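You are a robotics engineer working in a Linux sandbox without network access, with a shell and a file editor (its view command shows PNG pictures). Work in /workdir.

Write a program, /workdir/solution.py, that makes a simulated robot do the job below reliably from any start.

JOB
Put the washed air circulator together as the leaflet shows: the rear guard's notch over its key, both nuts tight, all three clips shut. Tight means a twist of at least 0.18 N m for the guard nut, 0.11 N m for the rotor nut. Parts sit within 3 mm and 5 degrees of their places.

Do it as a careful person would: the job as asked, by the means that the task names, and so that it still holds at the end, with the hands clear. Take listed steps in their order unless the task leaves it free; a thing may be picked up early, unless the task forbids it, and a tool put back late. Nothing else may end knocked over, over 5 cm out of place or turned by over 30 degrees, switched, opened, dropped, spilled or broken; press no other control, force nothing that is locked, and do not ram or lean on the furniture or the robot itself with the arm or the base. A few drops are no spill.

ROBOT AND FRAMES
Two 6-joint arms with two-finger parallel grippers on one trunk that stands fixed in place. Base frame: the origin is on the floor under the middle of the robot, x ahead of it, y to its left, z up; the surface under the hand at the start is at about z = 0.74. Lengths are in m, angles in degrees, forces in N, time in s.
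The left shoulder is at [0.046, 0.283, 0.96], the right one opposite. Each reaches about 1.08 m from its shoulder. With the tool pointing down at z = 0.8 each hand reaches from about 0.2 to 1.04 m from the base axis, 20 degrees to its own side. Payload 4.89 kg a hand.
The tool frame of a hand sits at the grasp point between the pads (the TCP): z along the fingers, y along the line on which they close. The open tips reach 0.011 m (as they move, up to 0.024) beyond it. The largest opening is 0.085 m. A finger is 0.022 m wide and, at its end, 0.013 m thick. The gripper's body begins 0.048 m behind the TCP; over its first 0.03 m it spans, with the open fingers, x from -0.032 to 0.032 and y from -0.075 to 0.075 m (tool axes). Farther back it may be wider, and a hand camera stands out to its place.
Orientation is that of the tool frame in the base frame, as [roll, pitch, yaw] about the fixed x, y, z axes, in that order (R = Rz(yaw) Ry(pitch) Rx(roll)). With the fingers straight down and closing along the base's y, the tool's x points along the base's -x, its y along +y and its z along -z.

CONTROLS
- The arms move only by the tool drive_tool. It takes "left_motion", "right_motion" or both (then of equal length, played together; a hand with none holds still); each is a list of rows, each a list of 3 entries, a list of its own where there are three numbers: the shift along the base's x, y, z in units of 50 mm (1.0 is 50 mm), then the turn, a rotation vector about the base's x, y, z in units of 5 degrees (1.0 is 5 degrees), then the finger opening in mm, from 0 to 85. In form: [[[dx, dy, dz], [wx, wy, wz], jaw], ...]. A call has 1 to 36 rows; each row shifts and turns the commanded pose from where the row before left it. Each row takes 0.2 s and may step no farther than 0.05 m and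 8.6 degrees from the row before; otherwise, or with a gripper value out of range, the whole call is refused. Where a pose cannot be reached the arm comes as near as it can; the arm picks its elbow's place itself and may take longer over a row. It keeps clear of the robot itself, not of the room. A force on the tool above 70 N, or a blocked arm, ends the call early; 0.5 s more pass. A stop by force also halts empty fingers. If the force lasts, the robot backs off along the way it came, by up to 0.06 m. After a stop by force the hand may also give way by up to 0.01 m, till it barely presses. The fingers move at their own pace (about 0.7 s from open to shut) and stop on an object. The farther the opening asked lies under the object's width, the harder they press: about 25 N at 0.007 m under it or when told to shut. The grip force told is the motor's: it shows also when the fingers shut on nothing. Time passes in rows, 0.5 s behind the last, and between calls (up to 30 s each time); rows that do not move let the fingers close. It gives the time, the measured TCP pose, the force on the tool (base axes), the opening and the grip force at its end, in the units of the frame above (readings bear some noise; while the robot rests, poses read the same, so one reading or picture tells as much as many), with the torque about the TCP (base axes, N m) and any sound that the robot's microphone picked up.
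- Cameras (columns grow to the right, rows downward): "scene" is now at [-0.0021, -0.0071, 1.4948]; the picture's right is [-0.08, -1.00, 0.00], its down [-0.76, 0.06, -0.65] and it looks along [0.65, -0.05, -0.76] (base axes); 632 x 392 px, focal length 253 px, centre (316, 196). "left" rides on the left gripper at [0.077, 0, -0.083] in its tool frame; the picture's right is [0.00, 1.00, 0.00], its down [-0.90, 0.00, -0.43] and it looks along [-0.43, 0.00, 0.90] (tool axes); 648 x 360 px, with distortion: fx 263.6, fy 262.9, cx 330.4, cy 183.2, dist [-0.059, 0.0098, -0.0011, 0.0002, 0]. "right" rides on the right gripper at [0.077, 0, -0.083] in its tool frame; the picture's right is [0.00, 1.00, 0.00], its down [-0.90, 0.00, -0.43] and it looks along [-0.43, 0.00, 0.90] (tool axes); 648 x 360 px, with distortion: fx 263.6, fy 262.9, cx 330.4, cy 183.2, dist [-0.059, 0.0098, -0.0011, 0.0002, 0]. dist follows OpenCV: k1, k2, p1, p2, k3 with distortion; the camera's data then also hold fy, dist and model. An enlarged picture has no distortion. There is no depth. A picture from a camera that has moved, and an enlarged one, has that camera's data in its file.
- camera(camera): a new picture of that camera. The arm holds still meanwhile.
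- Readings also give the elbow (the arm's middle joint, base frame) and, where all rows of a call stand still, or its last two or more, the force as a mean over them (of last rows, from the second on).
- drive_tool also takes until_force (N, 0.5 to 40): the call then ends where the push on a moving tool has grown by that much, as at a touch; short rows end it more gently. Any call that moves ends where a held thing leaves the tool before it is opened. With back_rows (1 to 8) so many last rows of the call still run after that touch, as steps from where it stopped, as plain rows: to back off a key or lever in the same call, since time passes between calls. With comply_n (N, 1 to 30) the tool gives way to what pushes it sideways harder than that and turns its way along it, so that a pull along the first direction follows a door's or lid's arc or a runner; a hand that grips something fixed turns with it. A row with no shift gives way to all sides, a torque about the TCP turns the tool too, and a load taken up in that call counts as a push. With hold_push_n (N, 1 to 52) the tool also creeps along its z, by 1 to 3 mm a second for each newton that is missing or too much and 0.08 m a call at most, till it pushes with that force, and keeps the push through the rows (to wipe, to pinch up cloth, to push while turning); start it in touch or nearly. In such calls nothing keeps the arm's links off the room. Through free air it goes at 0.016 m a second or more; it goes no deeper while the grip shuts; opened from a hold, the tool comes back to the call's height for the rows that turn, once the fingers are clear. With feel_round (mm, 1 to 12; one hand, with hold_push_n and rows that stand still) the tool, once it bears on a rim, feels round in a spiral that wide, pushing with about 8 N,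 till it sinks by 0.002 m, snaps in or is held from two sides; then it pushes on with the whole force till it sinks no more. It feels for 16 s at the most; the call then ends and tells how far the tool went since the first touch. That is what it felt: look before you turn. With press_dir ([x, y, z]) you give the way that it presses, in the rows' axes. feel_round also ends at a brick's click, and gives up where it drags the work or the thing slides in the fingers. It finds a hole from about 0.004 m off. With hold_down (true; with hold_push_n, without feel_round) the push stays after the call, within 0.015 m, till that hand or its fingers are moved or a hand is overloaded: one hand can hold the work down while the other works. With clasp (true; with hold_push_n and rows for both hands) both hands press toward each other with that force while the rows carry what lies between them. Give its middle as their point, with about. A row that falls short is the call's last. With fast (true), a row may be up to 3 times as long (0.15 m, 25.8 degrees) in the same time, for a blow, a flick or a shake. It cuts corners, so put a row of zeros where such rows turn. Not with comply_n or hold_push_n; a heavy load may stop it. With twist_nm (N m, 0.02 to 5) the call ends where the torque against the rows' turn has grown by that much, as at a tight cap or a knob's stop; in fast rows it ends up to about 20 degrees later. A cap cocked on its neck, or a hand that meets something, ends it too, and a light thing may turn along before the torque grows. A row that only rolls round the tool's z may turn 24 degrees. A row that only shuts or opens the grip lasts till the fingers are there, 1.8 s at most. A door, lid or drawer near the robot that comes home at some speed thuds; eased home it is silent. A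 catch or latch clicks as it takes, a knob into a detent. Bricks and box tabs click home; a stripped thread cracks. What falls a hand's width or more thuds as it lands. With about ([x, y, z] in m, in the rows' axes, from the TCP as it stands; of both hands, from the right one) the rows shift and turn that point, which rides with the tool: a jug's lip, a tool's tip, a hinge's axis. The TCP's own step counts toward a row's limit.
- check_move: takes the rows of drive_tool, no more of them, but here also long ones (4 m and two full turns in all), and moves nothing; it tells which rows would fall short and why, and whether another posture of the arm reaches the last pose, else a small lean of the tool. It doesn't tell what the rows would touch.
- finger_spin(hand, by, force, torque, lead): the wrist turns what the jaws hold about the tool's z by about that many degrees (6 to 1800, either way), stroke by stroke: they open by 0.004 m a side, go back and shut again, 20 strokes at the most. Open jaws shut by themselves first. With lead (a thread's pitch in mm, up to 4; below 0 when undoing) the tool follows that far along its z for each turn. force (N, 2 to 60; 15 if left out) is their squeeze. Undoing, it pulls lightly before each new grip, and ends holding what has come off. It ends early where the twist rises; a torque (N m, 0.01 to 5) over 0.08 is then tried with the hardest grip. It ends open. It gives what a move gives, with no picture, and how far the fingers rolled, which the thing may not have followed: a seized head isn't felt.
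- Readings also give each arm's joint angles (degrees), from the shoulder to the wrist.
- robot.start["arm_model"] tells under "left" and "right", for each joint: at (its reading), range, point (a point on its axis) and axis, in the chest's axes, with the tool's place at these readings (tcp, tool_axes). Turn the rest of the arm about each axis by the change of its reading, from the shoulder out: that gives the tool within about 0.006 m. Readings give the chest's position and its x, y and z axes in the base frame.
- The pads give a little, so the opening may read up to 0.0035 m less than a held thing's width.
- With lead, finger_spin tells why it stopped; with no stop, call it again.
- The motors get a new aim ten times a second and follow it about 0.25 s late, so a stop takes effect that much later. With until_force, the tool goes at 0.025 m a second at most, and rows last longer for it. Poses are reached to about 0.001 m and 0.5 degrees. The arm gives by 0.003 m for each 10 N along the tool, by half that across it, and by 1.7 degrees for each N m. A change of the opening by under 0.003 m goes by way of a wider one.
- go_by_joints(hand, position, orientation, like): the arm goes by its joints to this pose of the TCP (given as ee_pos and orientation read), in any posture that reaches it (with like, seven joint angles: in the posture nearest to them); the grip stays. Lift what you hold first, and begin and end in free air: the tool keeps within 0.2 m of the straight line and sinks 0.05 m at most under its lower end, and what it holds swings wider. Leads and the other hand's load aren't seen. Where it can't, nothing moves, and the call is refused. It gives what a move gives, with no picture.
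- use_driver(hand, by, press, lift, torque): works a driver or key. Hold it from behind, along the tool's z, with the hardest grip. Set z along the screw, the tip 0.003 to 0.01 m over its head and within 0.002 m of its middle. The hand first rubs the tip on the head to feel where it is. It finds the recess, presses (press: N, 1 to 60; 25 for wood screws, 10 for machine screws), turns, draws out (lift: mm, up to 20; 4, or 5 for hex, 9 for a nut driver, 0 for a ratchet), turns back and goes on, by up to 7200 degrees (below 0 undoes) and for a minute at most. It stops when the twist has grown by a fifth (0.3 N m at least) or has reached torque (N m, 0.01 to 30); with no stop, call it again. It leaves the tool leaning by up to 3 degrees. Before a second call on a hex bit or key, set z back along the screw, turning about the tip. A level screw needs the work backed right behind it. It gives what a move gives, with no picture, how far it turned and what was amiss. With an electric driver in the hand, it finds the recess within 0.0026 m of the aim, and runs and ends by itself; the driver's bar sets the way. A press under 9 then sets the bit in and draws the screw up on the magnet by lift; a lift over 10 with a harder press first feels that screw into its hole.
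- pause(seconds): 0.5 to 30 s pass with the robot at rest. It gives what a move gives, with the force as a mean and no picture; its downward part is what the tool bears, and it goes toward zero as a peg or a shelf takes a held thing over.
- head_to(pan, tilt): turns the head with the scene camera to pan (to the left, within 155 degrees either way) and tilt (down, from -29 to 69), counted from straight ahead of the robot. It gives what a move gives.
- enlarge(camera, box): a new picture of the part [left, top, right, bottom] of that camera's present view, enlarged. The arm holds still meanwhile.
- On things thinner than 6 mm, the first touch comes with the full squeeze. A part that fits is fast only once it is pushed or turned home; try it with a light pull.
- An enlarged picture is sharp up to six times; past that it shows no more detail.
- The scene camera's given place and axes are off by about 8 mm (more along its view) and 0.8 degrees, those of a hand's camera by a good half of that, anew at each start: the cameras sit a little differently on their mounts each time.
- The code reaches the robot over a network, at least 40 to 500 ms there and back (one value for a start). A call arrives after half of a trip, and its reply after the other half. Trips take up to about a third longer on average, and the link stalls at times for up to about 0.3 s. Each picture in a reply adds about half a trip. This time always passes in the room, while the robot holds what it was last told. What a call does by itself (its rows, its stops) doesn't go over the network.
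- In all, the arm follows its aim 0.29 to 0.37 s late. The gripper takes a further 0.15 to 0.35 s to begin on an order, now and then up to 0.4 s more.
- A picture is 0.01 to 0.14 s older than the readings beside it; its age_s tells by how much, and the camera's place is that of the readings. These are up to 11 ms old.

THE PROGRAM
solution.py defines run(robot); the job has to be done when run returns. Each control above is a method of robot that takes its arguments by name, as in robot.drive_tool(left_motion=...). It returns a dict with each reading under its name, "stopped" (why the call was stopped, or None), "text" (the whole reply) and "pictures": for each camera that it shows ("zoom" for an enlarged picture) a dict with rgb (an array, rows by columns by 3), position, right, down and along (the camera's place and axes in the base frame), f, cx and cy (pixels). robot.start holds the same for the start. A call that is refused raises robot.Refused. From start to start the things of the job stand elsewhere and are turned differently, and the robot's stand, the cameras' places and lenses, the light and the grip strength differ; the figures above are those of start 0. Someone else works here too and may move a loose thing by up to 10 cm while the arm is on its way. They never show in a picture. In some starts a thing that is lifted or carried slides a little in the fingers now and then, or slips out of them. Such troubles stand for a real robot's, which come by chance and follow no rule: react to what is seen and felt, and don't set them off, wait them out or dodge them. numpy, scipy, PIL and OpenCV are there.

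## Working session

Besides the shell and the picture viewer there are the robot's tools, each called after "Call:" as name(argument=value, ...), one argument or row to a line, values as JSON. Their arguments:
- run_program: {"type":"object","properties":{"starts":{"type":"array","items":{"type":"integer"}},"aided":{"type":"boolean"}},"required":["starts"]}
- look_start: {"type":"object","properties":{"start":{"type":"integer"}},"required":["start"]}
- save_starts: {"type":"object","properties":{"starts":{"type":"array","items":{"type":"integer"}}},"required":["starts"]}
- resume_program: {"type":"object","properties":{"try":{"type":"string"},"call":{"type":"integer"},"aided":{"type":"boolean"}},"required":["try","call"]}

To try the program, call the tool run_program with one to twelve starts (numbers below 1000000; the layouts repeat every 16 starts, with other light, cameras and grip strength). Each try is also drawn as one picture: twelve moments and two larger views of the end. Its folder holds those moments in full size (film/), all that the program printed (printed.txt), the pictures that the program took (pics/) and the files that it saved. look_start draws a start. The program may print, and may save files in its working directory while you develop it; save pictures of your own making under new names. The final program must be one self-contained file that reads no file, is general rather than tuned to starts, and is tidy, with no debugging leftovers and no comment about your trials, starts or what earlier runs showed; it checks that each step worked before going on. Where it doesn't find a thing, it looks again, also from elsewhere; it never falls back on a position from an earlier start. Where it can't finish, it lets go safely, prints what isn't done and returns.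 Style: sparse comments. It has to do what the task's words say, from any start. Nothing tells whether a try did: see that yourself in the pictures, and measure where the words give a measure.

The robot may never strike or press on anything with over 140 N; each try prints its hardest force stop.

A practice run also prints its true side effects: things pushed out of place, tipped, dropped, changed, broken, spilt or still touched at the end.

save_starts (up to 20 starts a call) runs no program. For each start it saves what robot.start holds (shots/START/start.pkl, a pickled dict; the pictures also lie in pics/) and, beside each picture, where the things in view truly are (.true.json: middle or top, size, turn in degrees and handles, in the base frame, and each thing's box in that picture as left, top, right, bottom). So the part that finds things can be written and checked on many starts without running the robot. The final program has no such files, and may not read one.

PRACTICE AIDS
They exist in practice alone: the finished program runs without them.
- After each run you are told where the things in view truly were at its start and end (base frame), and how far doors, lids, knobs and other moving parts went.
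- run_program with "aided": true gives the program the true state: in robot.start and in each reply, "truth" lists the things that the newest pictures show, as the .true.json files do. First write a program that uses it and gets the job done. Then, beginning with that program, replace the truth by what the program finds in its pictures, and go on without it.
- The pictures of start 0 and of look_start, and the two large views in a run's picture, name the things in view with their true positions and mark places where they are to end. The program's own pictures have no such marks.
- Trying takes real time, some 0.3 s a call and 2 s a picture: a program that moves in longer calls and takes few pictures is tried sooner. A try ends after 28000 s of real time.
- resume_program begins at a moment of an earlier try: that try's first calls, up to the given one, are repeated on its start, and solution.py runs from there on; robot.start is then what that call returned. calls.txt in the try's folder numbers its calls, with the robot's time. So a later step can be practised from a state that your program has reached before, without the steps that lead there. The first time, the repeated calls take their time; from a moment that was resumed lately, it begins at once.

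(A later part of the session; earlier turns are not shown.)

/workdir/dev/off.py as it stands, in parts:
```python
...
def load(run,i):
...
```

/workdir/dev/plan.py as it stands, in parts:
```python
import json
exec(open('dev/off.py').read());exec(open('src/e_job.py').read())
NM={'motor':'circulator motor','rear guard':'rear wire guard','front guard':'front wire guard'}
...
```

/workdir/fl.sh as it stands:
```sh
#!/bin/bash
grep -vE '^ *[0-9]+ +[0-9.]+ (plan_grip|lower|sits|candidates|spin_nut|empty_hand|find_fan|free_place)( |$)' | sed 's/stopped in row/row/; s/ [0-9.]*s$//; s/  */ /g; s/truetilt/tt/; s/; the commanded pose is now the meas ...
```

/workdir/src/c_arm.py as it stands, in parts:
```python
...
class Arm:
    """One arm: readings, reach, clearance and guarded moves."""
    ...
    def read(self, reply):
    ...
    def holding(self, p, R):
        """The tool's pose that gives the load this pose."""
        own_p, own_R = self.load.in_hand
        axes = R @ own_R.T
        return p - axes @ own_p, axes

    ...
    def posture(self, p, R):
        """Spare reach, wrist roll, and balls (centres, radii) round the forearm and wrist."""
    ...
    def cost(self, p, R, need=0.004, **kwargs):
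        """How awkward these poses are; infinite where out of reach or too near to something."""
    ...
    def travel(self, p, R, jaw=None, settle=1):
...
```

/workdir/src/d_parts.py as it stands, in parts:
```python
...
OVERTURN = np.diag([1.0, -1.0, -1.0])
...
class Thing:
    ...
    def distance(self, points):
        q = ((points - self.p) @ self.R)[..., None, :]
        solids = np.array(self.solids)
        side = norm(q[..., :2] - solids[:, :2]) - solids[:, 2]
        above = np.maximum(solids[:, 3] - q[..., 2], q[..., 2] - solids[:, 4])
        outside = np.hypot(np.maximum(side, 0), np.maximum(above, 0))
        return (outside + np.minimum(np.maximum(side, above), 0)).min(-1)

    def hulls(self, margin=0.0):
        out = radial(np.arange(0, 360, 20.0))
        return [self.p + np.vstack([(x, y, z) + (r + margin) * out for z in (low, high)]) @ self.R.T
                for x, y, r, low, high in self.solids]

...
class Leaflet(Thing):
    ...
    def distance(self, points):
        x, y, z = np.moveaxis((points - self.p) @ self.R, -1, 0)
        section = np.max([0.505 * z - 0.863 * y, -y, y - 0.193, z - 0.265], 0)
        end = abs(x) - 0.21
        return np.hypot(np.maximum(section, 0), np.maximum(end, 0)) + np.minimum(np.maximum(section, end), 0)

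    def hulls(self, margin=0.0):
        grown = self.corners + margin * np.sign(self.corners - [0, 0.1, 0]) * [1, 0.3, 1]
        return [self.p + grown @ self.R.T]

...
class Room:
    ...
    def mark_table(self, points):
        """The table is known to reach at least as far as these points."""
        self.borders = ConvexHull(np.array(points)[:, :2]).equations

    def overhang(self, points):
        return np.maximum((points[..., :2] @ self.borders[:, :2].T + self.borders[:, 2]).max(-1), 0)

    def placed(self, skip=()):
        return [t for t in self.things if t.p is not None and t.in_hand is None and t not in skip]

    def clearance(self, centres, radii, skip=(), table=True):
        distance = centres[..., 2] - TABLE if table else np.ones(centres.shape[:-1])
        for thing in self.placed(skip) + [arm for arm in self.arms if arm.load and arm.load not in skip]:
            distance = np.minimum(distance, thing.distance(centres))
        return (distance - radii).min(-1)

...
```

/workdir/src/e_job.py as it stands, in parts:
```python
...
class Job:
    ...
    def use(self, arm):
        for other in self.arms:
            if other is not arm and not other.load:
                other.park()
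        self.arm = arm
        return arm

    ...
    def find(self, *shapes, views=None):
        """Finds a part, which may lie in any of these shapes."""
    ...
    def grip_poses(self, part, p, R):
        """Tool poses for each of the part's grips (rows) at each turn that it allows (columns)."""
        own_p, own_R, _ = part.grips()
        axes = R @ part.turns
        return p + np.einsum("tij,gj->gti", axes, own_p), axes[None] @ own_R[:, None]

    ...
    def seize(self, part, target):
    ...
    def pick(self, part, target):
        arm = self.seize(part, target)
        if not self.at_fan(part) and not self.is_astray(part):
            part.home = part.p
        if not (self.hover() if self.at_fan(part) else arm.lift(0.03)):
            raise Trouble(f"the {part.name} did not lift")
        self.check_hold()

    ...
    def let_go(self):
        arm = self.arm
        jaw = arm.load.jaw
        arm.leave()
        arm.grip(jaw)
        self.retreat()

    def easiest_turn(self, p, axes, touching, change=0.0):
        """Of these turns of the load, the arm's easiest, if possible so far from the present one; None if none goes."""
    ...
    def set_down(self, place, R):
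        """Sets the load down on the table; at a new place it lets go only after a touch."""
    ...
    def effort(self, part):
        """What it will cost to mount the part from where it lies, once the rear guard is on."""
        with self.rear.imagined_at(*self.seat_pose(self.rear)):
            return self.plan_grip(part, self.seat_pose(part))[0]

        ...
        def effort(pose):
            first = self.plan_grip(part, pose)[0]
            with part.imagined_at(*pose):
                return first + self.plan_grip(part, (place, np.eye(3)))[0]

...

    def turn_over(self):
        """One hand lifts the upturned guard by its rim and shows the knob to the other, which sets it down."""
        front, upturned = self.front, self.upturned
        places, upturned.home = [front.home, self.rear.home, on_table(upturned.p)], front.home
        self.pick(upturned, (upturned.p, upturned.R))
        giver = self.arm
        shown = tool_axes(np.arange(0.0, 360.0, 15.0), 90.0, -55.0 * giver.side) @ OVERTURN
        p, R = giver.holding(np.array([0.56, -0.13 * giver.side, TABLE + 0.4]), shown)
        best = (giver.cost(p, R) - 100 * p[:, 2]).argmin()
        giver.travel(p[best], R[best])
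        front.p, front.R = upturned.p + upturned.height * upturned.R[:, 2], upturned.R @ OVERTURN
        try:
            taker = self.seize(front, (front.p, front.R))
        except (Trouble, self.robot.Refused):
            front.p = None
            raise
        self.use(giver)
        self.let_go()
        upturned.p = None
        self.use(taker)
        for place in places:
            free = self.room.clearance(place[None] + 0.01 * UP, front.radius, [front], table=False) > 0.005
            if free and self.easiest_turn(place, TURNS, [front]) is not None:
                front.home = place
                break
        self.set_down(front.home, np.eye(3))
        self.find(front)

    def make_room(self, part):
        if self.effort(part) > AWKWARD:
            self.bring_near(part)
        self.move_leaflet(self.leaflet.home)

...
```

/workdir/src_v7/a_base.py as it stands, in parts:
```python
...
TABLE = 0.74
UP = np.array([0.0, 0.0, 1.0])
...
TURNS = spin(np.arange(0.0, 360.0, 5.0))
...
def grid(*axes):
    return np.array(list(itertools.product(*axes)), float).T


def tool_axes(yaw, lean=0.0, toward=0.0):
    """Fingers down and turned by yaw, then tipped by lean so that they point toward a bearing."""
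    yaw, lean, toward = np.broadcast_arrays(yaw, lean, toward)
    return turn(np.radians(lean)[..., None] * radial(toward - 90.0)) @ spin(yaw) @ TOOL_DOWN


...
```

```bash
cd /workdir; cat src/c_arm.py; cat dev/u4.py
```

```text
# ---------------------------------------------------------------- arms

def finger_balls(gap):
    tip, half = fingertip(gap), gap / 2
    balls = [(x, half + 0.0065, tip - z, 0.007) for x in (-0.005, 0.005) for z in (0.007, 0.018, 0.03)]
    balls += [(0.0, half + 0.014, tip - 0.045, 0.016), (0.0, half / 2 + 0.025, tip - 0.06, 0.018),
              (0.0, 0.067, -0.038, 0.012)]
    return np.array(balls + [(x, -y, z, r) for x, y, z, r in balls])


HAND_BALLS = np.array(
    [(x, y, -0.066, 0.02) for x in (-0.014, 0.014) for y in (-0.055, -0.025, 0.0, 0.025, 0.055)]
    + [(0.0, 0.0, -z, 0.043) for z in (0.1, 0.135, 0.17, 0.21, 0.26)]
    + [(x, y, z, 0.027) for x in (-0.022, 0.022) for y in (-0.024, 0.024) for z in (-0.1, -0.13)]
    + [(-0.034, 0.0, -0.095, 0.028), (0.082, 0.0, -0.094, 0.03), (0.055, 0.0, -0.125, 0.025)])


class Arm:
    """One arm: readings, reach, clearance and guarded moves."""

    def __init__(self, robot, name, room):
        self.robot, self.name, self.room = robot, name, room
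        self.side = 1 if name == "left" else -1
        start = robot.start
        self.base = np.add(start["chest position"], start["arm_model"][name]["point"][0])
        self.rest = np.array([self.base[0] + 0.36, self.base[1], TABLE + 0.44])
        self.load = None
        self.read(start)
        self.aim = self.p, self.R
        self.jaw = min(85.0, 1000 * self.gap)
        self.camera = Camera(self, start["pictures"][name])

    def read(self, reply):
        self.p = np.array(reply[self.name + "_ee_pos"], float)
        self.R = Rotation.from_euler("xyz", reply[self.name + "_orientation"], degrees=True).as_matrix()
        self.gap = reply[self.name + "_finger_gap"]
        self.force = np.array(reply.get(self.name + "_mean force", reply[self.name + "_force"]), float)
        self.stopped = reply["stopped"] or ("it fell short" if "out of reach" in reply["text"] else None)
        if self.load:
            p, R = self.load.in_hand
            self.load.p, self.load.R = self.p + self.R @ p, self.R @ R
        return reply

    def take(self, part):
        """From here on the part's pose follows the hand."""
        self.load = part
        part.in_hand = self.R.T @ (part.p - self.p), self.R.T @ part.R

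    def leave(self):
        self.load.in_hand = None
        self.load = None

    def holding(self, p, R):
        """The tool's pose that gives the load this pose."""
        own_p, own_R = self.load.in_hand
        axes = R @ own_R.T
        return p - axes @ own_p, axes

    def heading(self, point):
        d = point - self.base
        return bearing(d) + self.side * np.degrees(np.arcsin(np.clip(0.1333 / norm(d[..., :2]), -1, 1)))

    def posture(self, p, R):
        """Spare reach, wrist roll, and balls (centres, radii) round the forearm and wrist."""
        z = R[..., 2]
        wrist = p - 0.242 * z
        heading = self.heading(wrist)
        ahead, out = radial(heading), self.side * radial(heading + 90.0)
        link = unit(np.cross(z, out * self.side))
        knuckle = wrist - 0.0997 * link
        end = knuckle + 0.1333 * out
        span = end - self.base
        length = norm(span)
        rise = np.arctan2(span[..., 2], dot(span, ahead))
        rise = rise + np.arccos(np.clip((length ** 2 + 0.425 ** 2 - 0.392 ** 2) / (0.85 * length), -1, 1))
        elbow = self.base + 0.425 * (ahead * np.cos(rise)[..., None] + UP * np.sin(rise)[..., None])
        roll = np.degrees(np.arctan2(dot(np.cross(link, R[..., 0]), z), -dot(link, R[..., 0])))
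        balls = [end + (elbow - end) * t for t in np.linspace(0, 0.9, 7)]
        balls += [end + 0.025 * out, end - 0.06 * out, knuckle - 0.025 * link, knuckle + 0.04 * link]
        off_trunk, off_other = knuckle[..., 0] - 0.19, norm((wrist - self.rest * [1, -1, 1])[..., :2]) - 0.24
        bend = np.arctan2(link[..., 2], dot(link, ahead)) - np.arcsin(unit(end - elbow)[..., 2])
        off_wrist_stop, off_wrist_lock = 0.2 * (3.1 - bend), 0.5 * (0.94 - abs(dot(z, out)))
        spare = np.min([0.817 - length, length - 0.2, off_trunk, off_other, off_wrist_stop, off_wrist_lock], 0)
        return spare, roll, np.stack(balls, -2), np.full(len(balls), 0.048)

    def distance(self, points):
        """From these points to the arm and its load, where they are now."""
        _, _, centres, radii = self.posture(self.p, self.R)
        hand = np.vstack([HAND_BALLS, finger_balls(self.gap)])
        centres, radii = np.vstack([centres, self.p + hand[:, :3] @ self.R.T]), np.r_[radii, hand[:, 3]]
        return np.minimum((norm(points[..., None, :] - centres) - radii).min(-1), self.load.distance(points))

    def clearance(self, p, R, gap=None, touching=(), with_load=True):
        """Least distance to the room. Fingers and load may touch the table and the things named."""
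        _, _, centres, radii = self.posture(p, R)

        def placed(balls):
            return p[..., None, :] + np.einsum("...ij,nj->...ni", R, balls[:, :3])

        skip = [self.load] if self.load else []
        least = self.room.clearance(np.concatenate([centres, placed(HAND_BALLS)], -2),
                                    np.r_[radii, HAND_BALLS[:, 3]], skip)
        front = finger_balls(self.gap if gap is None else gap)
        if self.load and with_load:
            front = np.vstack([front, self.load.balls_in_hand()])
        near = self.room.clearance(placed(front), front[:, 3], skip + list(touching), table=not touching)
        return np.minimum(least, near)

    def cost(self, p, R, need=0.004, **kwargs):
        """How awkward these poses are; infinite where out of reach or too near to something."""
        spare, roll, _, _ = self.posture(p, R)
        room, within = np.zeros(spare.shape), (spare > 0.004) & (abs(roll) < 168)
        room[within] = self.clearance(p[within], R[within], **kwargs)
        cost = 1500 * np.maximum(0.03 - spare, 0) + 800 * np.maximum(0.025 - room, 0)
        cost = cost + 0.02 * abs(roll) + 0.5 * np.maximum(abs(roll) - 150, 0)
        return np.where(room > need, cost, np.inf)

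    def _angles(self, p, R):
        """Lean as a rotation vector, and yaw unwrapped to suit the wrist's roll."""
        lean = tipping(-R[:, 2])
        yaw = bearing(-(turn(-lean) @ R)[:, 0])
        about = self.heading(p - 0.242 * R[:, 2]) + self.posture(p, R)[1]
        return lean, about + wrap(yaw - about)

    def line(self, start, goal, step=0.04, ease=False):
        (p0, R0), (p1, R1) = start, goal
        (lean0, yaw0), (lean1, yaw1) = self._angles(p0, R0), self._angles(p1, R1)
        swing = abs(yaw1 - yaw0) + np.degrees(norm(lean1 - lean0))
        rows = max(norm(p1 - p0) / step, swing / 8.0, 1e-3)
        n = int(np.ceil(rows * (1.3 if ease and rows > 1 else 1.0)))
        t = np.arange(1, n + 1) / n
        if ease:
            t = t - 0.28 * np.sin(2 * np.pi * t) / (2 * np.pi)
        axes = turn(lean0 + np.outer(t, lean1 - lean0)) @ spin(yaw0 + t * (yaw1 - yaw0)) @ TOOL_DOWN
        return p0 + np.outer(t, p1 - p0), axes

    def _rows(self, points, axes):
        shifts = np.diff(np.vstack([self.aim[0], points]), axis=0) / 0.05
        before = np.concatenate([self.aim[1][None], axes[:-1]])
        turns = Rotation.from_matrix(axes @ before.transpose(0, 2, 1)).as_rotvec(degrees=True) / 5
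        return [[s.tolist(), w.tolist(), self.jaw] for s, w in zip(shifts, turns)]

    def still(self, rows):
        return [[[0, 0, 0], [0, 0, 0], self.jaw]] * rows

    def drive(self, rows, **options):
        for i in range(0, len(rows), 36):
            self.read(self.robot.drive_tool(**{self.name + "_motion": rows[i:i + 36]}, **options))
            if self.stopped:
                self.aim = self.p, self.R
                break
        return not self.stopped

    def follow(self, points, axes, settle=0, **options):
        """Rows count from the commanded pose, about which the measured one scatters."""
        done = self.drive(self._rows(points, axes) + self.still(settle), **options)
        trust = 0.15 if done and norm(self.p - points[-1]) < 0.007 and angle_between(self.R, axes[-1]) < 3 else 1.0
        off = Rotation.from_matrix(self.R @ axes[-1].T).as_rotvec()
        self.aim = points[-1] + trust * (self.p - points[-1]), turn(trust * off) @ axes[-1]
        return done

    def move(self, p, R=None, step=0.03, settle=0, **options):
        """Straight move; False if something stopped it."""
        goal = (np.array(p, float), self.aim[1] if R is None else R)
        return self.follow(*self.line(self.aim, goal, step, not options), settle, **options)

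    def feel_in(self):
        self.drive(self.still(3), hold_push_n=6, feel_round=3, press_dir=[0, 0, -1])
        self.aim = self.p, self.R

    def slide(self, shift):
        """Moves level while pressing down lightly."""
        rows = self._rows(*self.line(self.aim, (self.aim[0] + shift, self.aim[1]), 0.004))
        self.drive(self.still(2) + rows, hold_push_n=4, press_dir=[0, 0, -1])
        self.aim = self.p, self.R

    def spin(self, **options):
        """True if the twist rose to the torque asked for."""
        self.read(self.robot.finger_spin(hand=self.name, **options))
        self.aim = self.p, self.R
        return "rose to the torque" in (self.stopped or "")

    def wring(self, goal):
        """Turns a seated nut on in small steps, pressing so that the fan stays put; gives the twist that it bore."""
        self.move(self.aim[0] + 0.002 * UP)
        self.grip(0)
        step = {self.name + "_motion": [[[0, 0, 0], [0, 0, -0.2], 0.0]] * 2}
        best = 0.0
        for _ in range(12):
            replies = [self.robot.drive_tool(**step, hold_push_n=8, press_dir=[0, 0, -1], hold_down=True)]
            replies += [self.robot.pause(seconds=0.5) for _ in range(2)]
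            best = max(best, np.mean([self.read(reply)[self.name + "_ft_torque"][2] for reply in replies]))
            if best > goal:
                break
        self.aim = self.p, self.R
        return best

    def holds(self):
        return self.gap > self.load.width - 0.004

    def feel(self):
        self.drive(self.still(5))
        return self.force

    def grip(self, jaw):
        self.jaw = float(jaw)
        self.drive(self.still(1))

    def _raised(self, p, R, height):
        via = np.array([p[0], p[1], max(p[2], height)])
        while self.posture(via, R)[0] < 0.01 and norm(via - self.base) > 0.4:
            via = via - 0.005 * radial(bearing(via - self.base))
        return via if via[2] > p[2] else p, R

    def _advance(self, start, goal, need):
        """The last clear pose within reach on the straight way from start; the goal itself if all is clear."""
        points, axes = self.line(start, goal, 0.012)
        spare, roll, _, _ = self.posture(points, axes)
        least = min(0.002, self.posture(*self.aim)[0] - 0.001)
        good = np.cumprod((spare > least) & (abs(roll) < 173) & (self.clearance(points, axes) >= need(points))).sum()
        return goal if good == len(points) else (points[good - 1], axes[good - 1]) if good else start

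    def _is_clear(self, way, need):
        return all(self._advance(a, b, need) is b for a, b in zip(way, way[1:]))

    def _plain_ways(self, start, goal):
        yield [start, goal]
        for back in (0.0, 0.08):
            ends = [(p - back * R[:, 2], R) for p, R in (start, goal)]
            for height in np.arange(TABLE + 0.1, TABLE + 0.52, 0.04):
                way = [start, ends[0], *(self._raised(*end, height) for end in ends), ends[1], goal]
                yield [start] + [b for a, b in zip(way, way[1:]) if b is goal or norm(b[0] - a[0]) > 1e-6]

    def _winding_ways(self, start, goal, need):
        """Ways through two random trees that grow from both ends."""
        random = np.random.default_rng(0)
        trees = [[start]], [[goal]]
        for i in range(240):
            tree = trees[i % 2]
            branch = tree[random.integers(len(tree))]
            aim = branch[-1][0] + random.normal(0.04 * UP, 0.06), turn(random.normal(0, 0.15, 3)) @ branch[0][1]
            tip = self._advance(branch[-1], aim, need)
            if norm(tip[0] - branch[-1][0]) > 0.01:
                tree.append(branch + [tip])
                other = max(trees[1 - i % 2], key=lambda b: 2 * b[-1][0][2] - norm(b[-1][0] - tip[0]))
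                if self._is_clear([tip, other[-1]], need):
                    way = tree[-1] + other[::-1]
                    yield self._shortened(way[::-1] if i % 2 else way, need)

    def _shortened(self, way, need):
        if len(way) < 3:
            return way
        far = next((k for k in range(len(way) - 1, 1, -1) if self._is_clear([way[0], way[k]], need)), 1)
        return way[:1] + self._shortened(way[far:], need)

    def route(self, p, R):
        """Poses along a way to this pose that keeps clear of the room, the more so the farther from its ends."""
        start, goal = self.aim, (p, R)
        if self.posture(p, R)[0] < 0:
            raise Trouble(f"the {self.name} arm does not reach so far")
        ends = [(end[0], self.clearance(*end) - 0.002) for end in (start, goal)]
        if ends[1][1] < -0.015:
            raise Trouble(f"there is no room for the {self.name} arm")
        for margin in (0.022, 0.014, 0.008):
            def need(points, margin=margin):
                near = [room + 12 * margin * np.maximum(norm(points - end) - 0.012, 0) for end, room in ends]
                return np.minimum(margin, np.minimum(*near))

            for way in itertools.chain(self._plain_ways(start, goal), self._winding_ways(start, goal, need)):
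                if self._is_clear(way, need):
                    return way
        raise Trouble(f"there is no clear way for the {self.name} arm")

    def travel(self, p, R, jaw=None, settle=1):
        if jaw is not None:
            self.jaw = float(jaw)
        way, legs = self.route(np.array(p, float), R), []
        for leg in zip(way, way[1:]):
            room = self.clearance(*self.line(*leg, 0.012)).min()
            legs.append(self.line(*leg, np.clip(room, 0.012, 0.025 if self.load else 0.045), True))
        if not self.follow(*map(np.concatenate, zip(*legs)), settle):
            raise Trouble(f"the {self.name} arm was stopped: {self.stopped}")

    def lift(self, rise):
        """Raises the load off the table, slantwise where that keeps the hand clearer."""
        slant, way = grid((0, 0.25, 0.5, 0.75, 1), range(0, 360, 30))
        points = self.p + np.multiply.outer((0.25, 0.5, 0.75, 1), rise * (UP + slant[:, None] * radial(way)))
        axes = np.broadcast_to(self.R, points.shape + (3,))
        room = np.minimum(self.clearance(points, axes, touching=[self.load]), 0.015).mean(0)
        outward = self.room.overhang(self.load.p + points[-1] - self.p)
        best = (room - 0.002 * slant - 0.05 * outward - (self.posture(points[-1], axes[-1])[0] < 0.002)).argmax()
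        return self.move(points[-1, best], step=0.012, settle=1)

    def park(self):
        if norm(self.p - self.rest) > 0.02:
            self.travel(self.rest, tool_axes(0.0), jaw=85, settle=0)

    def sight(self, target, spot, yaws=range(-180, 180, 30), leans=range(0, 56, 5), ways=(-60, -30, 0, 30, 60)):
        """Cheapest pose that brings the target to this spot of the tool frame, with its cost; a load stays level."""
        yaw, lean, toward = grid(yaws, leans, ways)
        heading = self.heading(target)
        R = tool_axes(heading + yaw, lean, heading + toward)
        if self.load:
            R = R @ TOOL_DOWN @ self.load.in_hand[1].T
        p = target - R @ spot
        cost = self.cost(p, R, need=0.015) + lean + 0.01 * abs(toward) + 0.04 * angle_between(R, self.R)
        cost = cost + 25 * self.room.blockers(p + R @ self.camera.mount_p, target)
        if self.load:
            carried = p + R @ self.load.in_hand[0]
            cost = cost + 100 * norm((carried - self.load.p)[:, :2]) + 800 * self.room.overhang(carried)
        best = cost.argmin()
        return cost[best], p[best], R[best]
exec(open('/workdir/dev/off.py').read())
for run,pl in (('060_start176',(.753,.067)),('060_start181',(.747,.002)),('060_start176',(.6,-.05)),('060_start185',(.75,-.1)),('060_start185',(.75,.4)),('060_start191',(.9,-.1)),('060_start191',(.7,.35))):
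    job=load(run,11);U,F=job.upturned,job.front
    for a in job.arms:
        a.p,a.R=a.rest.copy(),tool_axes(0.);a.aim=a.p,a.R
    def follow(a,points,axes,settle=0,**o):
        a.p,a.R=points[-1],axes[-1];a.aim=a.p,a.R
        z=axes[...,2];out=radial(a.heading(points-.242*z)+90)
        if len(points)>12 or tilt_of(-axes[0])>30 and len(points)>6:print('  ',a.name,len(points),'to',a.p*1e3,'lean',round(tilt_of(-a.R)),'max roll',abs(a.posture(points,axes)[1]).max().round(),'sing',np.degrees(np.arccos(abs(dot(z,out)))).min().round(),'minz',(a.posture(points,axes)[2][...,2].min()*1e3).round())
        if a.load:p,R=a.load.in_hand;a.load.p,a.load.R=a.p+a.R@p,a.R@R
        return True
    def grip(a,j):a.jaw=j;a.gap=j/1000 if j else (U.width if F.p is None else F.width)
    Arm.follow=follow;Arm.grip=grip;Job.glance=lambda *a:True;Job.check_hold=lambda s:None;Job.find=lambda *a:None
    home=F.p;job.room.mark_table([(.3,-.6,0),(.3,.6,0),(1.2,.6,0),(1.2,-.6,0)])
    Job.free_place=lambda s,p,b:(np.array([.52,.1,.74]),np.eye(3))
    F.p=None;U.p=np.array([*pl,.74]);t=time.time()
    try:job.turn_over()
    except Trouble as e:print('T',e)
    print(run,job.motor.p,time.time()-t)
```

```bash
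cd /workdir; sed -n '/#### UPTURN$/,/#### UPTURNED/p' runs/071_start227/log.txt | ./fl.sh 170 | head -50; tail -12 runs/071_start227/calls.txt | cut -c1-300
```

```text
 1 1.6 #### UPTURN
 1 1.6 find front guard
 4 7.0 gauge front guard ok [100 84] p [ 709.1 -220. -0. ] moved [-0.1 -0.2 -0. ] tilt 0.0 | err [-1.9 0. 0.5] tt 0
 4 7.0 seize front guard
 4 7.0 -> plan right lean 0 cost 0
 6 11.0 gauge front guard ok [100 90] p [ 709.2 -220. -0. ] moved [ 0. -0.1 -0. ] tilt 0.0 | err [-1.8 -0. 0.5] tt 0
 9 17.9 grip 0 gap 43.1
 11 19.7 gauge front guard HELD ok [93 86] p [ 709.5 -219.9 30.1] moved [ 0.1 0.1 -0.1] tilt 0.1 | err [-1.6 0.1 -0.4] tt 0
 12 26.9 seize upturned front guard
 12 26.9 -> plan left lean 90 cost 9
 17 42.0 grip 0 gap 11.4
 20 51.1 set_down
 22 59.0 gauge upturned front guard HELD ok [ 67 100] p [ 708.2 -220. 26.8] moved [ 0.1 -0.3 -1.8] tilt 2.5 | err [-0.5 -1. 1.3] tt 178
 23 62.6 > {'until_force': 3} row 11 FORCE's line, as far along as the tool got {} z 0.8088 gap 0.0107 F [0.2, 0.8, 0.4]
 25 65.8 #### UPTURNED
58 127.8 s drive_tool
59 135.0 s drive_tool
60 135.2 s enlarge
61 136.4 s drive_tool
62 139.6 s drive_tool
63 141.8 s drive_tool
64 143.2 s drive_tool
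65 145.0 s drive_tool
66 149.8 s drive_tool
67 151.5 s drive_tool
68 153.1 s drive_tool
69 154.8 s drive_tool
```

```bash
cd /workdir; cat dev/off.py; grep -n "class Room" -A62 src/*.py | cut -d- -f3- | head -90; cat > dev/u5.py <<'E'
exec(open('/workdir/dev/off.py').read())
job=load('069_start227',1);F=job.front;print([(t.name if hasattr(t,'name') else t,t.p) for t in job.room.things])
for a in job.arms:
    a.p,a.R=a.rest.copy(),tool_axes(0.);a.aim=a.p,a.R
a=job.arms[0]
p,R=job.grip_poses(F,F.p,F.R)
p,R=p[0],R[0]
sp,roll,c,r=a.posture(p,R);print(sp.max(),a.clearance(p,R,touching=[F]).max())
for t in job.room.placed([F]):print(t.name,(t.distance(c[0])-r).min())
print(c[0])
E
python3 dev/u5.py
```

```text
"""offline helpers"""
import pickle,sys,glob,os,types,json,functools,time,numpy as np
from PIL import Image
src='\n\n'.join(open(f).read() for f in sorted(glob.glob('/workdir/src/[a-z]_*.py')))
exec(src,globals())
np.set_printoptions(precision=1,suppress=True,linewidth=200)
def load(run,i):
    D=pickle.load(open(f'/workdir/runs/{run}/state{i}.pkl','rb'))
    class Rb: Refused=KeyError
    r=Rb();r.start=dict(pickle.load(open(sorted(glob.glob('/workdir/shots/*/start.pkl'))[0],'rb')),arm_model=D['model'])
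    job=Job(r)
    for t,d in zip(job.room.things,D['things']):t.__dict__.update(d)
    job.fan=[job.room.things[i] for i in D['fan']];job.arm=job.arms[D['arm']]
    for a,d,j in zip(job.arms,D['cams'],D['jaws']):a.camera.__dict__.update(d);a.jaw=j
    return job
def draw(v,edges,p,R):
    im=v.rgb.copy()
    for e in edges:
        for u in silhouette(v,e,p,R)[1]:
            if np.isfinite(u).all() and abs(u).max()<5000:cv2.circle(im,tuple(int(round(x)) for x in u),1,(255,0,255),-1)
    return im
def sheet(ims,cols,s=1,name='m'):
    w,h=int(420*s),int(280*s);rows=-(-len(ims)//cols);S=np.zeros((rows*h,cols*w,3),np.uint8)
    for i,im in enumerate(ims):
        k=min(w/im.shape[1],h/im.shape[0]);im=cv2.resize(im,None,fx=k,fy=k,interpolation=cv2.INTER_AREA)[:h,:w]
        S[i//cols*h:i//cols*h+im.shape[0],i%cols*w:i%cols*w+im.shape[1]]=im
    Image.fromarray(S).save(f'/workdir/pics/{name}.png')
STARTS=[int(os.path.basename(f)[:-4]) for f in glob.glob('/workdir/data/*.pkl') if os.path.basename(f)[:-4].isdigit()]
src/d_parts.py:441:class Room:
    """The table, what is known to stand on it, and any arm that is holding something."""

    def __init__(self):
        self.things, self.arms = [], []
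        self.borders = None

    def mark_table(self, points):
        """The table is known to reach at least as far as these points."""
        self.borders = ConvexHull(np.array(points)[:, :2]).equations

    def overhang(self, points):
        return np.maximum((points[..., :2] @ self.borders[:, :2].T + self.borders[:, 2]).max(-1), 0)

    def placed(self, skip=()):
        return [t for t in self.things if t.p is not None and t.in_hand is None and t not in skip]

    def clearance(self, centres, radii, skip=(), table=True):
        distance = centres[..., 2] - TABLE if table else np.ones(centres.shape[:-1])
        for thing in self.placed(skip) + [arm for arm in self.arms if arm.load and arm.load not in skip]:
            distance = np.minimum(distance, thing.distance(centres))
        return (distance - radii).min(-1)

    def blockers(self, eyes, target):
        """How many things lie between each eye and the target, other than those at the target itself."""
        points = target + (eyes - target)[:, None] * np.linspace(0.1, 1, 19)[:, None]
        return sum(t.distance(points).min(1) < 0.012 for t in self.placed() if t.distance(target) > 0.012)


def table_colour(views, centre):
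    """The commonest colour on the table round this point."""
    pixels = []
    for view in views:
        uv = view.project(centre + disc(0.09, 0.15, -centre[2] + TABLE)[::5])
        column, row = uv[view.sample("open", uv) > 0.99].astype(int).T
        pixels.append(view.rgb[row, column])
    pixels = np.vstack(pixels).astype(float)
    colour = np.median(pixels, 0)
    for _ in range(4):
        colour = np.median(pixels[norm(pixels / colour - 1) <= np.percentile(norm(pixels / colour - 1), 60)], 0)
    return colour.astype(np.float32)


[('motor', array([0.7, 0.1, 0.7])), ('leaflet', array([1.1, 0.1, 0.7])), ('rear guard', array([0.8, 0.4, 0.7])), ('guard nut', array([1. , 0.2, 0.7])), ('rotor', array([ 1. , -0.2,  0.7])), ('rotor nut', array([0.9, 0. , 0.7])), ('front guard', array([ 0.7, -0.2,  0.7])), ('', None), ('upturned front guard', None)]
0.009956415042614575 0.056170000000000095
motor 0.12117404222292281
leaflet 0.4034752956989732
rear guard 0.33035287036989186
guard nut 0.4153850857321216
rotor 0.3341867636580021
rotor nut 0.2791027366563378
[[ 0.7 -0.1  1.1]
 [ 0.7 -0.   1.1]
 [ 0.6  0.   1.1]
 [ 0.6  0.1  1.1]
 [ 0.5  0.1  1.1]
 [ 0.5  0.1  1.1]
 [ 0.4  0.2  1.1]
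 [ 0.7 -0.   1.1]
 [ 0.7 -0.1  1.1]
 [ 0.6 -0.1  1.1]
 [ 0.7 -0.2  1.1]]
```

```bash
cd /workdir; python3 - <<'E'
import re
f='src/e_job.py';s=open(f).read()
old=s[s.index("    def turn_over(self):"):s.index("    def make_room(self, part):")]
new='''    def resting_place(self):
        """The free spot nearest to the load's own place where the arm can set it down."""
        room, part = self.room, self.arm.load
        x, y = grid(*[0.03 * np.arange(-20, 21)] * 2)
        places = part.home + np.c_[x, y, 0 * x][np.argsort(np.hypot(x, y))]
        free = room.clearance(places[:, None] + 0.01 * UP, part.radius, [part], table=False) > 0.01
        free &= room.overhang(places) < room.overhang(part.home) + 0.001
        free &= self.arm.posture(*self.arm.holding(places, np.tile(np.eye(3), (len(x), 1, 1))))[0] > 0.03
        return next((p for p in places[free] if self.easiest_turn(p, TURNS, [part]) is not None), part.home)

    def turn_over(self):
        """One hand lifts the upturned guard by its rim and shows the knob to the other, which sets it down."""
        front, upturned = self.front, self.upturned
        upturned.home = front.home
        self.pick(upturned, (upturned.p, upturned.R))
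        giver = self.arm
        shown = tool_axes(np.arange(0.0, 360.0, 15.0), 90.0, -55.0 * giver.side) @ OVERTURN
        p, R = giver.holding(np.array([0.56, -0.13 * giver.side, TABLE + 0.4]), shown)
        best = (giver.cost(p, R) - 100 * p[:, 2]).argmin()
        giver.travel(p[best], R[best])
        front.p, front.R = upturned.p + upturned.height * upturned.R[:, 2], upturned.R @ OVERTURN
        try:
            taker = self.seize(front, (front.p, front.R))
        except (Trouble, self.robot.Refused):
            front.p = None
            raise
        self.use(giver)
        self.let_go()
        upturned.p = None
        self.use(taker)
        front.home = self.resting_place()
        self.set_down(front.home, np.eye(3))
        self.find(front)

'''
open(f,'w').write(s.replace(old,new))
E
cat > dev/u4.py <<'E'
exec(open('/workdir/dev/off.py').read())
cases=[('069_start227',1,None),('069_start223',1,None),('069_start236',1,None),('069_start237',1,None)]
cases+=[(os.path.basename(d),11,None) for d in sorted(glob.glob('/workdir/runs/060_*'))if os.path.exists(d+'/state11.pkl')]
cases+=[('060_start176',11,(.753,.067)),('060_start181',11,(.747,.002)),('060_start176',11,(.6,-.05)),('060_start185',11,(.75,-.1)),('060_start185',11,(.75,.4)),('060_start191',11,(.9,-.1)),('060_start191',11,(.7,.35))]
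for run,st,pl in cases:
    job=load(run,st);U,F=job.upturned,job.front
    for a in job.arms:
        a.p,a.R=a.rest.copy(),tool_axes(0.);a.aim=a.p,a.R
    def follow(a,points,axes,settle=0,**o):
        a.p,a.R=points[-1],axes[-1];a.aim=a.p,a.R
        if a.load:p,R=a.load.in_hand;a.load.p,a.load.R=a.p+a.R@p,a.R@R
        return True
    def grip(a,j):a.jaw=j;a.gap=j/1000 if j else (U.width if F.p is None else F.width)
    Arm.follow=follow;Arm.grip=grip;Job.glance=lambda *a:True;Job.check_hold=lambda s:None;Job.find=lambda *a:None
    home=F.home;job.room.mark_table([job.motor.p,*(t.first_seen if t.first_seen is not None else t.p for t in job.parts),*job.leaflet.hulls()[0]])
    U.p=F.p if pl is None else np.array([*pl,.74]);F.p=None;t=time.time()
    try:job.turn_over();print(run,job.motor.p*1e3,'home',home*1e3,'->',F.home*1e3,job.arm.name,'effort',job.effort(F).round(),round(time.time()-t,1))
    except Trouble as e:print(run,'T',e)
E
python3 dev/u4.py
```

```text
069_start227 [685.9  78.9 740. ] home [ 709.2 -219.8  740. ] -> [ 709.2 -189.8  740. ] left effort 5.0 3.1
069_start223 [807.6 104.8 740. ] home [ 724.5 -174.9  740. ] -> [ 724.5 -174.9  740. ] right effort 10.0 3.1
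069_start236 [713.  174.5 740. ] home [734.3 -34.7 740. ] -> [734.3 -34.7 740. ] right effort 5.0 3.2
069_start237 T the upturned front guard is out of reach
060_start176 [ 735.4 -173.7  740. ] home [1011.9 -184.1  740. ] -> [831.9  -4.1 740. ] left effort 5.0 3.8
060_start178 [780.6  54.8 740. ] home [ 756.2 -236.1  740. ] -> [ 756.2 -236.1  740. ] right effort 5.0 2.5
060_start181 T the upturned front guard is out of reach
060_start183 [764.1 126.  740. ] home [ 724.  -187.4  740. ] -> [ 724.  -187.4  740. ] right effort 10.0 2.9
060_start185 [762.5 177.6 740. ] home [740.2 -76.6 740. ] -> [740.2 -76.6 740. ] right effort 5.0 2.8
060_start191 [806.9 103.7 740. ] home [ 725.  -176.1  740. ] -> [ 725.  -176.1  740. ] right effort 10.0 3.0
060_start176 [ 735.4 -173.7  740. ] home [1011.9 -184.1  740. ] -> [831.9  -4.1 740. ] left effort 5.0 4.0
060_start181 [ 804.2 -255.3  740. ] home [1009.  -250.2  740. ] -> [799.  -70.2 740. ] left effort 7.0 2.7
060_start176 [ 735.4 -173.7  740. ] home [1011.9 -184.1  740. ] -> [831.9  -4.1 740. ] left effort 5.0 3.8
060_start185 [762.5 177.6 740. ] home [740.2 -76.6 740. ] -> [740.2 -76.6 740. ] right effort 5.0 2.5
060_start185 [762.5 177.6 740. ] home [740.2 -76.6 740. ] -> [740.2 -76.6 740. ] right effort 5.0 2.9
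060_start191 [806.9 103.7 740. ] home [ 725.  -176.1  740. ] -> [ 755.  -116.1  740. ] left effort 0.0 3.6
060_start191 [806.9 103.7 740. ] home [ 725.  -176.1  740. ] -> [ 725.  -176.1  740. ] right effort 10.0 2.5
```

```bash
cd /workdir; python3 build.py; cp solution.py dev/solution_v8.py; awk 'length>120' solution.py | head; python3 -m pyflakes solution.py 2>&1 | head; python3 build.py spy flip=upturn
```

```text
python3.13: No module named pyflakes
```

Call:
run_program(
  starts=[227,176,191,185],
  aided=true,
)

```text
start 227: the program ran to its end; ended at 1025 s after 350 calls; force stops 0; side effects: none; picture: runs/072_start227/film.png
truly, at the start (base frame, m): circulator motor middle [0.687, 0.079, 0.824], turned 90.0 degrees; rear wire guard middle [0.757, 0.38, 0.761], turned 93.0 degrees; rotor middle [0.981, -0.214, 0.754], turned 169.0 degrees; front wire guard middle [0.711, -0.22, 0.769], turned -151.0 degrees; guard nut middle [0.998, 0.23, 0.748], turned -65.0 degrees; rotor nut middle [0.878, 0.025, 0.751], turned 46.0 degrees; left guard clip middle [0.718, 0.285, 0.777], turned to -0.0 degrees (shut 90.0, open 0.0)
truly, at the end (base frame, m): circulator motor middle [0.686, 0.079, 0.824], turned 88.0 degrees; rear wire guard middle [0.677, 0.08, 0.866], turned 88.0 degrees; rotor middle [0.684, 0.074, 0.882], turned -165.0 degrees; front wire guard middle [0.686, 0.08, 0.91], turned 109.0 degrees; guard nut middle [0.686, 0.079, 0.856], turned -117.0 degrees; rotor nut middle [0.686, 0.079, 0.907], turned 17.0 degrees; right guard clip middle [0.642, 0.164, 0.892], turned to 90.0 degrees (shut 90.0, open 0.0)
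truly, parts that move: left guard clip turns from 90 (shut) to 0 (open) degrees: -0 at the start, -0 to 90 on the way, 90 at the end; lower guard clip turns from 90 (shut) to 0 (open) degrees: -0 at the start, -0 to 90 on the way, 90 at the end; right guard clip turns from 90 (shut) to 0 (open) degrees: -0 at the start, -0 to 90 on the way, 90 at the end
The guard nut is tightened to 0.37 N m.
The rotor nut is tightened to 0.30 N m.
Looking again, because turned over on purpose.
Looking again, because the left arm was stopped: stopped in row 30 (left hand): the held thing left the tool; the commanded pose is now the measured one.
The air circulator is assembled.

start 176: the program ran to its end; ended at 1045 s after 371 calls; force stops 0; side effects: none; picture: runs/072_start176/film.png
truly, at the start (base frame, m): circulator motor middle [0.736, -0.173, 0.824], turned -159.0 degrees; rear wire guard middle [0.466, -0.124, 0.761], turned -14.0 degrees; rotor middle [0.948, 0.028, 0.754], turned 51.0 degrees; front wire guard middle [1.011, -0.183, 0.769], turned 89.0 degrees; guard nut middle [0.807, 0.096, 0.748], turned -69.0 degrees; rotor nut middle [0.786, 0.001, 0.751], turned 145.0 degrees; lower guard clip middle [0.438, -0.237, 0.777], turned to -0.0 degrees (shut 90.0, open 0.0); right guard clip middle [0.567, -0.104, 0.777], turned to -0.0 degrees (shut 90.0, open 0.0); leaflet middle [0.795, 0.26, 0.873], turned 0.0 degrees; left guard clip middle [0.386, -0.058, 0.777], turned to -0.0 degrees (shut 90.0, open 0.0)
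truly, at the end (base frame, m): circulator motor middle [0.736, -0.173, 0.824], turned -164.0 degrees; rear wire guard middle [0.738, -0.182, 0.866], turned -165.0 degrees; rotor middle [0.738, -0.168, 0.882], turned 9.0 degrees; front wire guard middle [0.734, -0.171, 0.91], turned 72.0 degrees; guard nut middle [0.736, -0.173, 0.856], turned -109.0 degrees; rotor nut middle [0.736, -0.173, 0.907], turned -126.0 degrees; right guard clip middle [0.668, -0.24, 0.892], turned to 90.0 degrees (shut 90.0, open 0.0)
truly, parts that move: lower guard clip turns from 90 (shut) to 0 (open) degrees: -0 at the start, -0 to 90 on the way, 90 at the end; right guard clip turns from 90 (shut) to 0 (open) degrees: -0 at the start, -0 to 90 on the way, 90 at the end; left guard clip turns from 90 (shut) to 0 (open) degrees: -0 at the start, -0 to 90 on the way, 90 at the end
The guard nut is tightened to 0.40 N m.
The rotor nut is tightened to 0.28 N m.
Looking again, because turned over on purpose.
The air circulator is assembled.

start 191: the program ran to its end; ended at 1204 s after 424 calls; force stops 0; side effects: none; picture: runs/072_start191/film.png
truly, at the start (base frame, m): circulator motor middle [0.807, 0.105, 0.824], turned 135.0 degrees; rear wire guard middle [0.777, 0.407, 0.761], turned 46.0 degrees; rotor middle [0.928, -0.152, 0.754], turned -174.0 degrees; front wire guard middle [0.725, -0.176, 0.769], turned 78.0 degrees; rotor nut middle [0.984, 0.147, 0.751], turned -40.0 degrees; left guard clip middle [0.68, 0.37, 0.777], turned to -0.0 degrees (shut 90.0, open 0.0); lower guard clip middle [0.861, 0.326, 0.777], turned to -0.0 degrees (shut 90.0, open 0.0); right guard clip middle [0.809, 0.505, 0.777], turned to -0.0 degrees (shut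 90.0, open 0.0)
truly, at the end (base frame, m): circulator motor middle [0.807, 0.104, 0.824], turned 132.0 degrees; rear wire guard middle [0.8, 0.098, 0.866], turned 133.0 degrees; rotor middle [0.807, 0.099, 0.882], turned -149.0 degrees; front wire guard middle [0.808, 0.105, 0.91], turned 93.0 degrees; guard nut middle [0.807, 0.104, 0.856], turned 178.0 degrees; rotor nut middle [0.807, 0.104, 0.907], turned -59.0 degrees
truly, parts that move: left guard clip turns from 90 (shut) to 0 (open) degrees: -0 at the start, -0 to 90 on the way, 90 at the end; lower guard clip turns from 90 (shut) to 0 (open) degrees: -0 at the start, -0 to 90 on the way, 89.9 at the end; right guard clip turns from 90 (shut) to 0 (open) degrees: -0 at the start, -0 to 90 on the way, 90 at the end
The guard nut is tightened to 0.36 N m.
Looking again, because the rotor nut is not where it was.
Looking again, because the fingers did not close on the rotor nut.
The rotor nut is tightened to 0.22 N m.
Looking again, because turned over on purpose.
The air circulator is assembled.

start 185: the program ran to its end; ended at 1136 s after 411 calls; force stops 0; side effects: none; picture: runs/072_start185/film.png
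truly, at the start (base frame, m): circulator motor middle [0.761, 0.176, 0.824], turned 119.0 degrees; rear wire guard middle [0.764, 0.517, 0.761], turned -106.0 degrees; rotor middle [0.957, -0.137, 0.754], turned -164.0 degrees; front wire guard middle [0.739, -0.077, 0.769], turned -101.0 degrees; guard nut middle [0.929, 0.198, 0.748], turned -57.0 degrees; rotor nut middle [0.868, 0.337, 0.751], turned 116.0 degrees; right guard clip middle [0.78, 0.415, 0.777], turned to -0.0 degrees (shut 90.0, open 0.0); lower guard clip middle [0.652, 0.55, 0.777], turned to -0.0 degrees (shut 90.0, open 0.0); left guard clip middle [0.833, 0.594, 0.777], turned to -0.0 degrees (shut 90.0, open 0.0)
truly, at the end (base frame, m): circulator motor middle [0.762, 0.176, 0.824], turned 120.0 degrees; rear wire guard middle [0.754, 0.171, 0.866], turned 121.0 degrees; rotor middle [0.762, 0.171, 0.882], turned -145.0 degrees; front wire guard middle [0.763, 0.176, 0.91], turned -91.0 degrees; guard nut middle [0.762, 0.176, 0.856], turned 147.0 degrees; rotor nut middle [0.762, 0.176, 0.907], turned 159.0 degrees; right guard clip middle [0.679, 0.222, 0.892], turned to 90.0 degrees (shut 90.0, open 0.0)
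truly, parts that move: right guard clip turns from 90 (shut) to 0 (open) degrees: -0 at the start, -0 to 90 on the way, 90 at the end; lower guard clip turns from 90 (shut) to 0 (open) degrees: -0 at the start, -0 to 90 on the way, 90 at the end; left guard clip turns from 90 (shut) to 0 (open) degrees: -0 at the start, -0 to 90 on the way, 90 at the end
Looking again, because the left arm was stopped: stopped in row 7 (left hand): the held thing left the tool; the commanded pose is now the measured one.
The guard nut is tightened to 0.47 N m.
The rotor nut is tightened to 0.19 N m.
Looking again, because turned over on purpose.
Looking again, because the fingers did not close on the upturned front guard.
The air circulator is assembled.
```

```bash
cd /workdir; for s in 227 185; do echo "=== $s"; sed -n '/#### UPTURNED/,/#### BACK/p' runs/072_start$s/log.txt | grep -E "TROUBLE|grip [0-9]|gauge (upt|front)|####| > |plan|turn_over|seize|set_down|put_back|seek" | ./fl.sh 170 | head -60; done; for s in 176 191; do grep "#### BACK" runs/072_start$s/log.txt; done
```

```text
=== 227
 257 834.2 #### UPTURNED
 257 834.2 !! TROUBLE turned over on purpose
 261 841.2 gauge front guard FAIL [11 11] p [ 735.4 -174.6 -0. ] moved [0. 0. 0.] tilt 0.0 | err [24.4 46.4 0.5] tt 180
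 264 850.5 gauge front guard FAIL [5 0] p [ 735.4 -174.6 -0. ] moved [0. 0. 0.] tilt 0.0 | err [24.4 46.4 0.5] tt 180
 268 855.6 gauge front guard FAIL [ 9 29] p [ 703.3 -216.7 0. ] moved [0. 0. 0.] tilt 0.0 | err [-7.7 4.3 0.5] tt 180
 270 857.8 gauge front guard FAIL [ 8 33] p [ 703.3 -216.7 0. ] moved [0. 0. 0.] tilt 0.0 | err [-7.7 4.3 0.5] tt 180
 272 859.8 gauge upturned front guard ok [ 80 100] p [ 710.5 -220.7 0.3] moved [ 1.5 -0.7 0.3] tilt 1.9 | err [-1.5 0.2 0.8] tt 180
 272 859.8 turn_over
 272 859.8 seize upturned front guard
 272 859.8 -> plan right lean 2 cost 0
 274 862.1 gauge upturned front guard ok [ 77 100] p [ 709.7 -221. 0.5] moved [-0.8 -0.3 0.2] tilt 0.4 | err [-1.2 0.2 1. ] tt 180
 277 868.3 grip 0 gap 10.8
 279 870.1 gauge upturned front guard HELD ok [ 81 100] p [ 705.4 -218.4 26.9] moved [-3.5 1.9 -2. ] tilt 3.1 | err [-1.6 -0. 1.3] tt 177
 280 876.7 seize front guard
 280 876.7 -> plan left lean 90 cost 5
 282 883.8 gauge front guard ok [ 50 100] p [531.4 77.4 402. ] moved [ 5.5 -4.4 2. ] tilt 92.7 | err [-0.4 -1. 1.6] tt 93
 282 883.8 -> plan left lean 93 cost 0
 284 886.7 gauge front guard ok [ 46 100] p [531.7 77.3 401.7] moved [ 0.3 -0.1 -0.3] tilt 93.0 | err [-0.2 -1.1 1.2] tt 93
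 287 893.4 grip 0 gap 42.5
 290 901.2 set_down
 291 908.0 > {} row 30 (left hand): the held thing left the tool {'heard': 'thud'} z 0.9738 gap 0.0139 F [-0.7, 0.6, 0.5]
 291 908.0 !! TROUBLE the left arm was stopped: row 30 (left hand): the held thing left the tool
 291 908.0 put_back
 298 919.6 gauge front guard ok [100 90] p [ 684.4 -169.8 -0. ] moved [ 0.7 -7. -0. ] tilt 0.0 | err [-0.6 -0.8 0.5] tt 0
 298 919.6 #### BACK | err [-0.6 -0.8 0.5] tt 0
=== 185
 299 915.4 #### UPTURNED
 299 915.4 !! TROUBLE turned over on purpose
 304 927.1 gauge front guard FAIL [6 0] p [ 769.7 -107.3 0. ] moved [0. 0. 0.] tilt 0.0 | err [ 30.7 -35.3 0.5] tt 180
 306 929.4 gauge front guard FAIL [16 0] p [ 769.7 -107.3 0. ] moved [0. 0. 0.] tilt 0.0 | err [ 30.7 -35.3 0.5] tt 180
 310 934.4 gauge front guard FAIL [ 8 29] p [730.7 -67.6 0. ] moved [0. 0. 0.] tilt 0.0 | err [-8.3 4.4 0.5] tt 180
 312 936.7 gauge front guard FAIL [12 18] p [730.7 -67.6 0. ] moved [0. 0. 0.] tilt 0.0 | err [-8.3 4.4 0.5] tt 180
 314 938.9 gauge upturned front guard ok [ 62 100] p [741.2 -71.8 0.3] moved [-0.8 -3. 0.3] tilt 2.8 | err [0.8 0.8 0.8] tt 180
 314 938.9 turn_over
 314 938.9 seize upturned front guard
 314 938.9 -> plan left lean 3 cost 0
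 316 941.5 gauge upturned front guard ok [ 65 100] p [740.4 -71.1 0.5] moved [-0.8 0.6 0.2] tilt 0.3 | err [1.3 0.8 1. ] tt 180
 319 947.8 grip 0 gap 0.0
 319 947.8 !! TROUBLE the fingers did not close on the upturned front guard
 320 949.5 grip 16.0 gap 16.2
 325 958.3 gauge upturned front guard FAIL [6 0] p [740.4 -71.1 0.5] moved [0. 0. 0.] tilt 0.3 | err [-54.7 -20.2 1. ] tt 180
 327 960.8 gauge upturned front guard FAIL [2 0] p [740.4 -71.1 0.5] moved [0. 0. 0.] tilt 0.3 | err [-54.7 -20.2 1. ] tt 180
 331 965.8 gauge front guard FAIL [12 26] p [787.2 -48.8 0. ] moved [0. 0. 0.] tilt 0.0 | err [-7.8 2.2 0.5] tt 180
 333 968.3 gauge front guard FAIL [ 5 31] p [787.2 -48.8 0. ] moved [0. 0. 0.] tilt 0.0 | err [-7.8 2.2 0.5] tt 180
 335 970.6 gauge upturned front guard ok [ 72 100] p [797. -50.6 0.3] moved [0.5 0.9 0.3] tilt 2.1 | err [1. 0.7 0.8] tt 180
 335 970.6 turn_over
 335 970.6 seize upturned front guard
 335 970.6 -> plan left lean 2 cost 0
 337 973.1 gauge upturned front guard ok [ 61 100] p [796.5 -49.9 0.4] moved [-0.6 0.7 0.1] tilt 0.5 | err [1.2 1. 0.9] tt 180
 340 979.1 grip 0 gap 10.9
 342 981.0 gauge upturned front guard HELD ok [ 75 100] p [793.9 -54.5 22.7] moved [-2.5 -4.3 -6.6] tilt 5.0 | err [1. 0.9 1. ] tt 175
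 343 989.1 seize front guard
 343 989.1 -> plan right lean 90 cost 5
 345 996.5 gauge front guard ok [ 58 100] p [526.3 -83.5 402.4] moved [ 0.1 -0. 2. ] tilt 90.2 | err [-0.1 0.2 1.2] tt 90
 348 1003.5 grip 0 gap 42.9
 351 1011.4 set_down
 353 1017.9 gauge front guard HELD ok [ 93 100] p [741.8 -76.4 29.8] moved [ 2.1 -0.1 0.1] tilt 0.4 | err [ 0.6 -0.6 0.3] tt 0
 354 1022.1 > {'until_force': 3} row 12 FORCE's line, as far along as the tool got {} z 0.8093 gap 0.0429 F [-0.4, 0.1, 0.0]
 358 1027.1 gauge front guard ok [100 94] p [740.1 -77.5 0. ] moved [ 0.3 -1.1 -0. ] tilt 0.0 | err [ 1.1 -0.5 0.5] tt 0
 358 1027.1 #### BACK | err [ 1.1 -0.5 0.5] tt 0
 308  918.2 #### BACK | err [1.3 0.6 0.5] truetilt 0
 362 1079.1 #### BACK | err [ 0.  -0.5  0.5] truetilt 0
```

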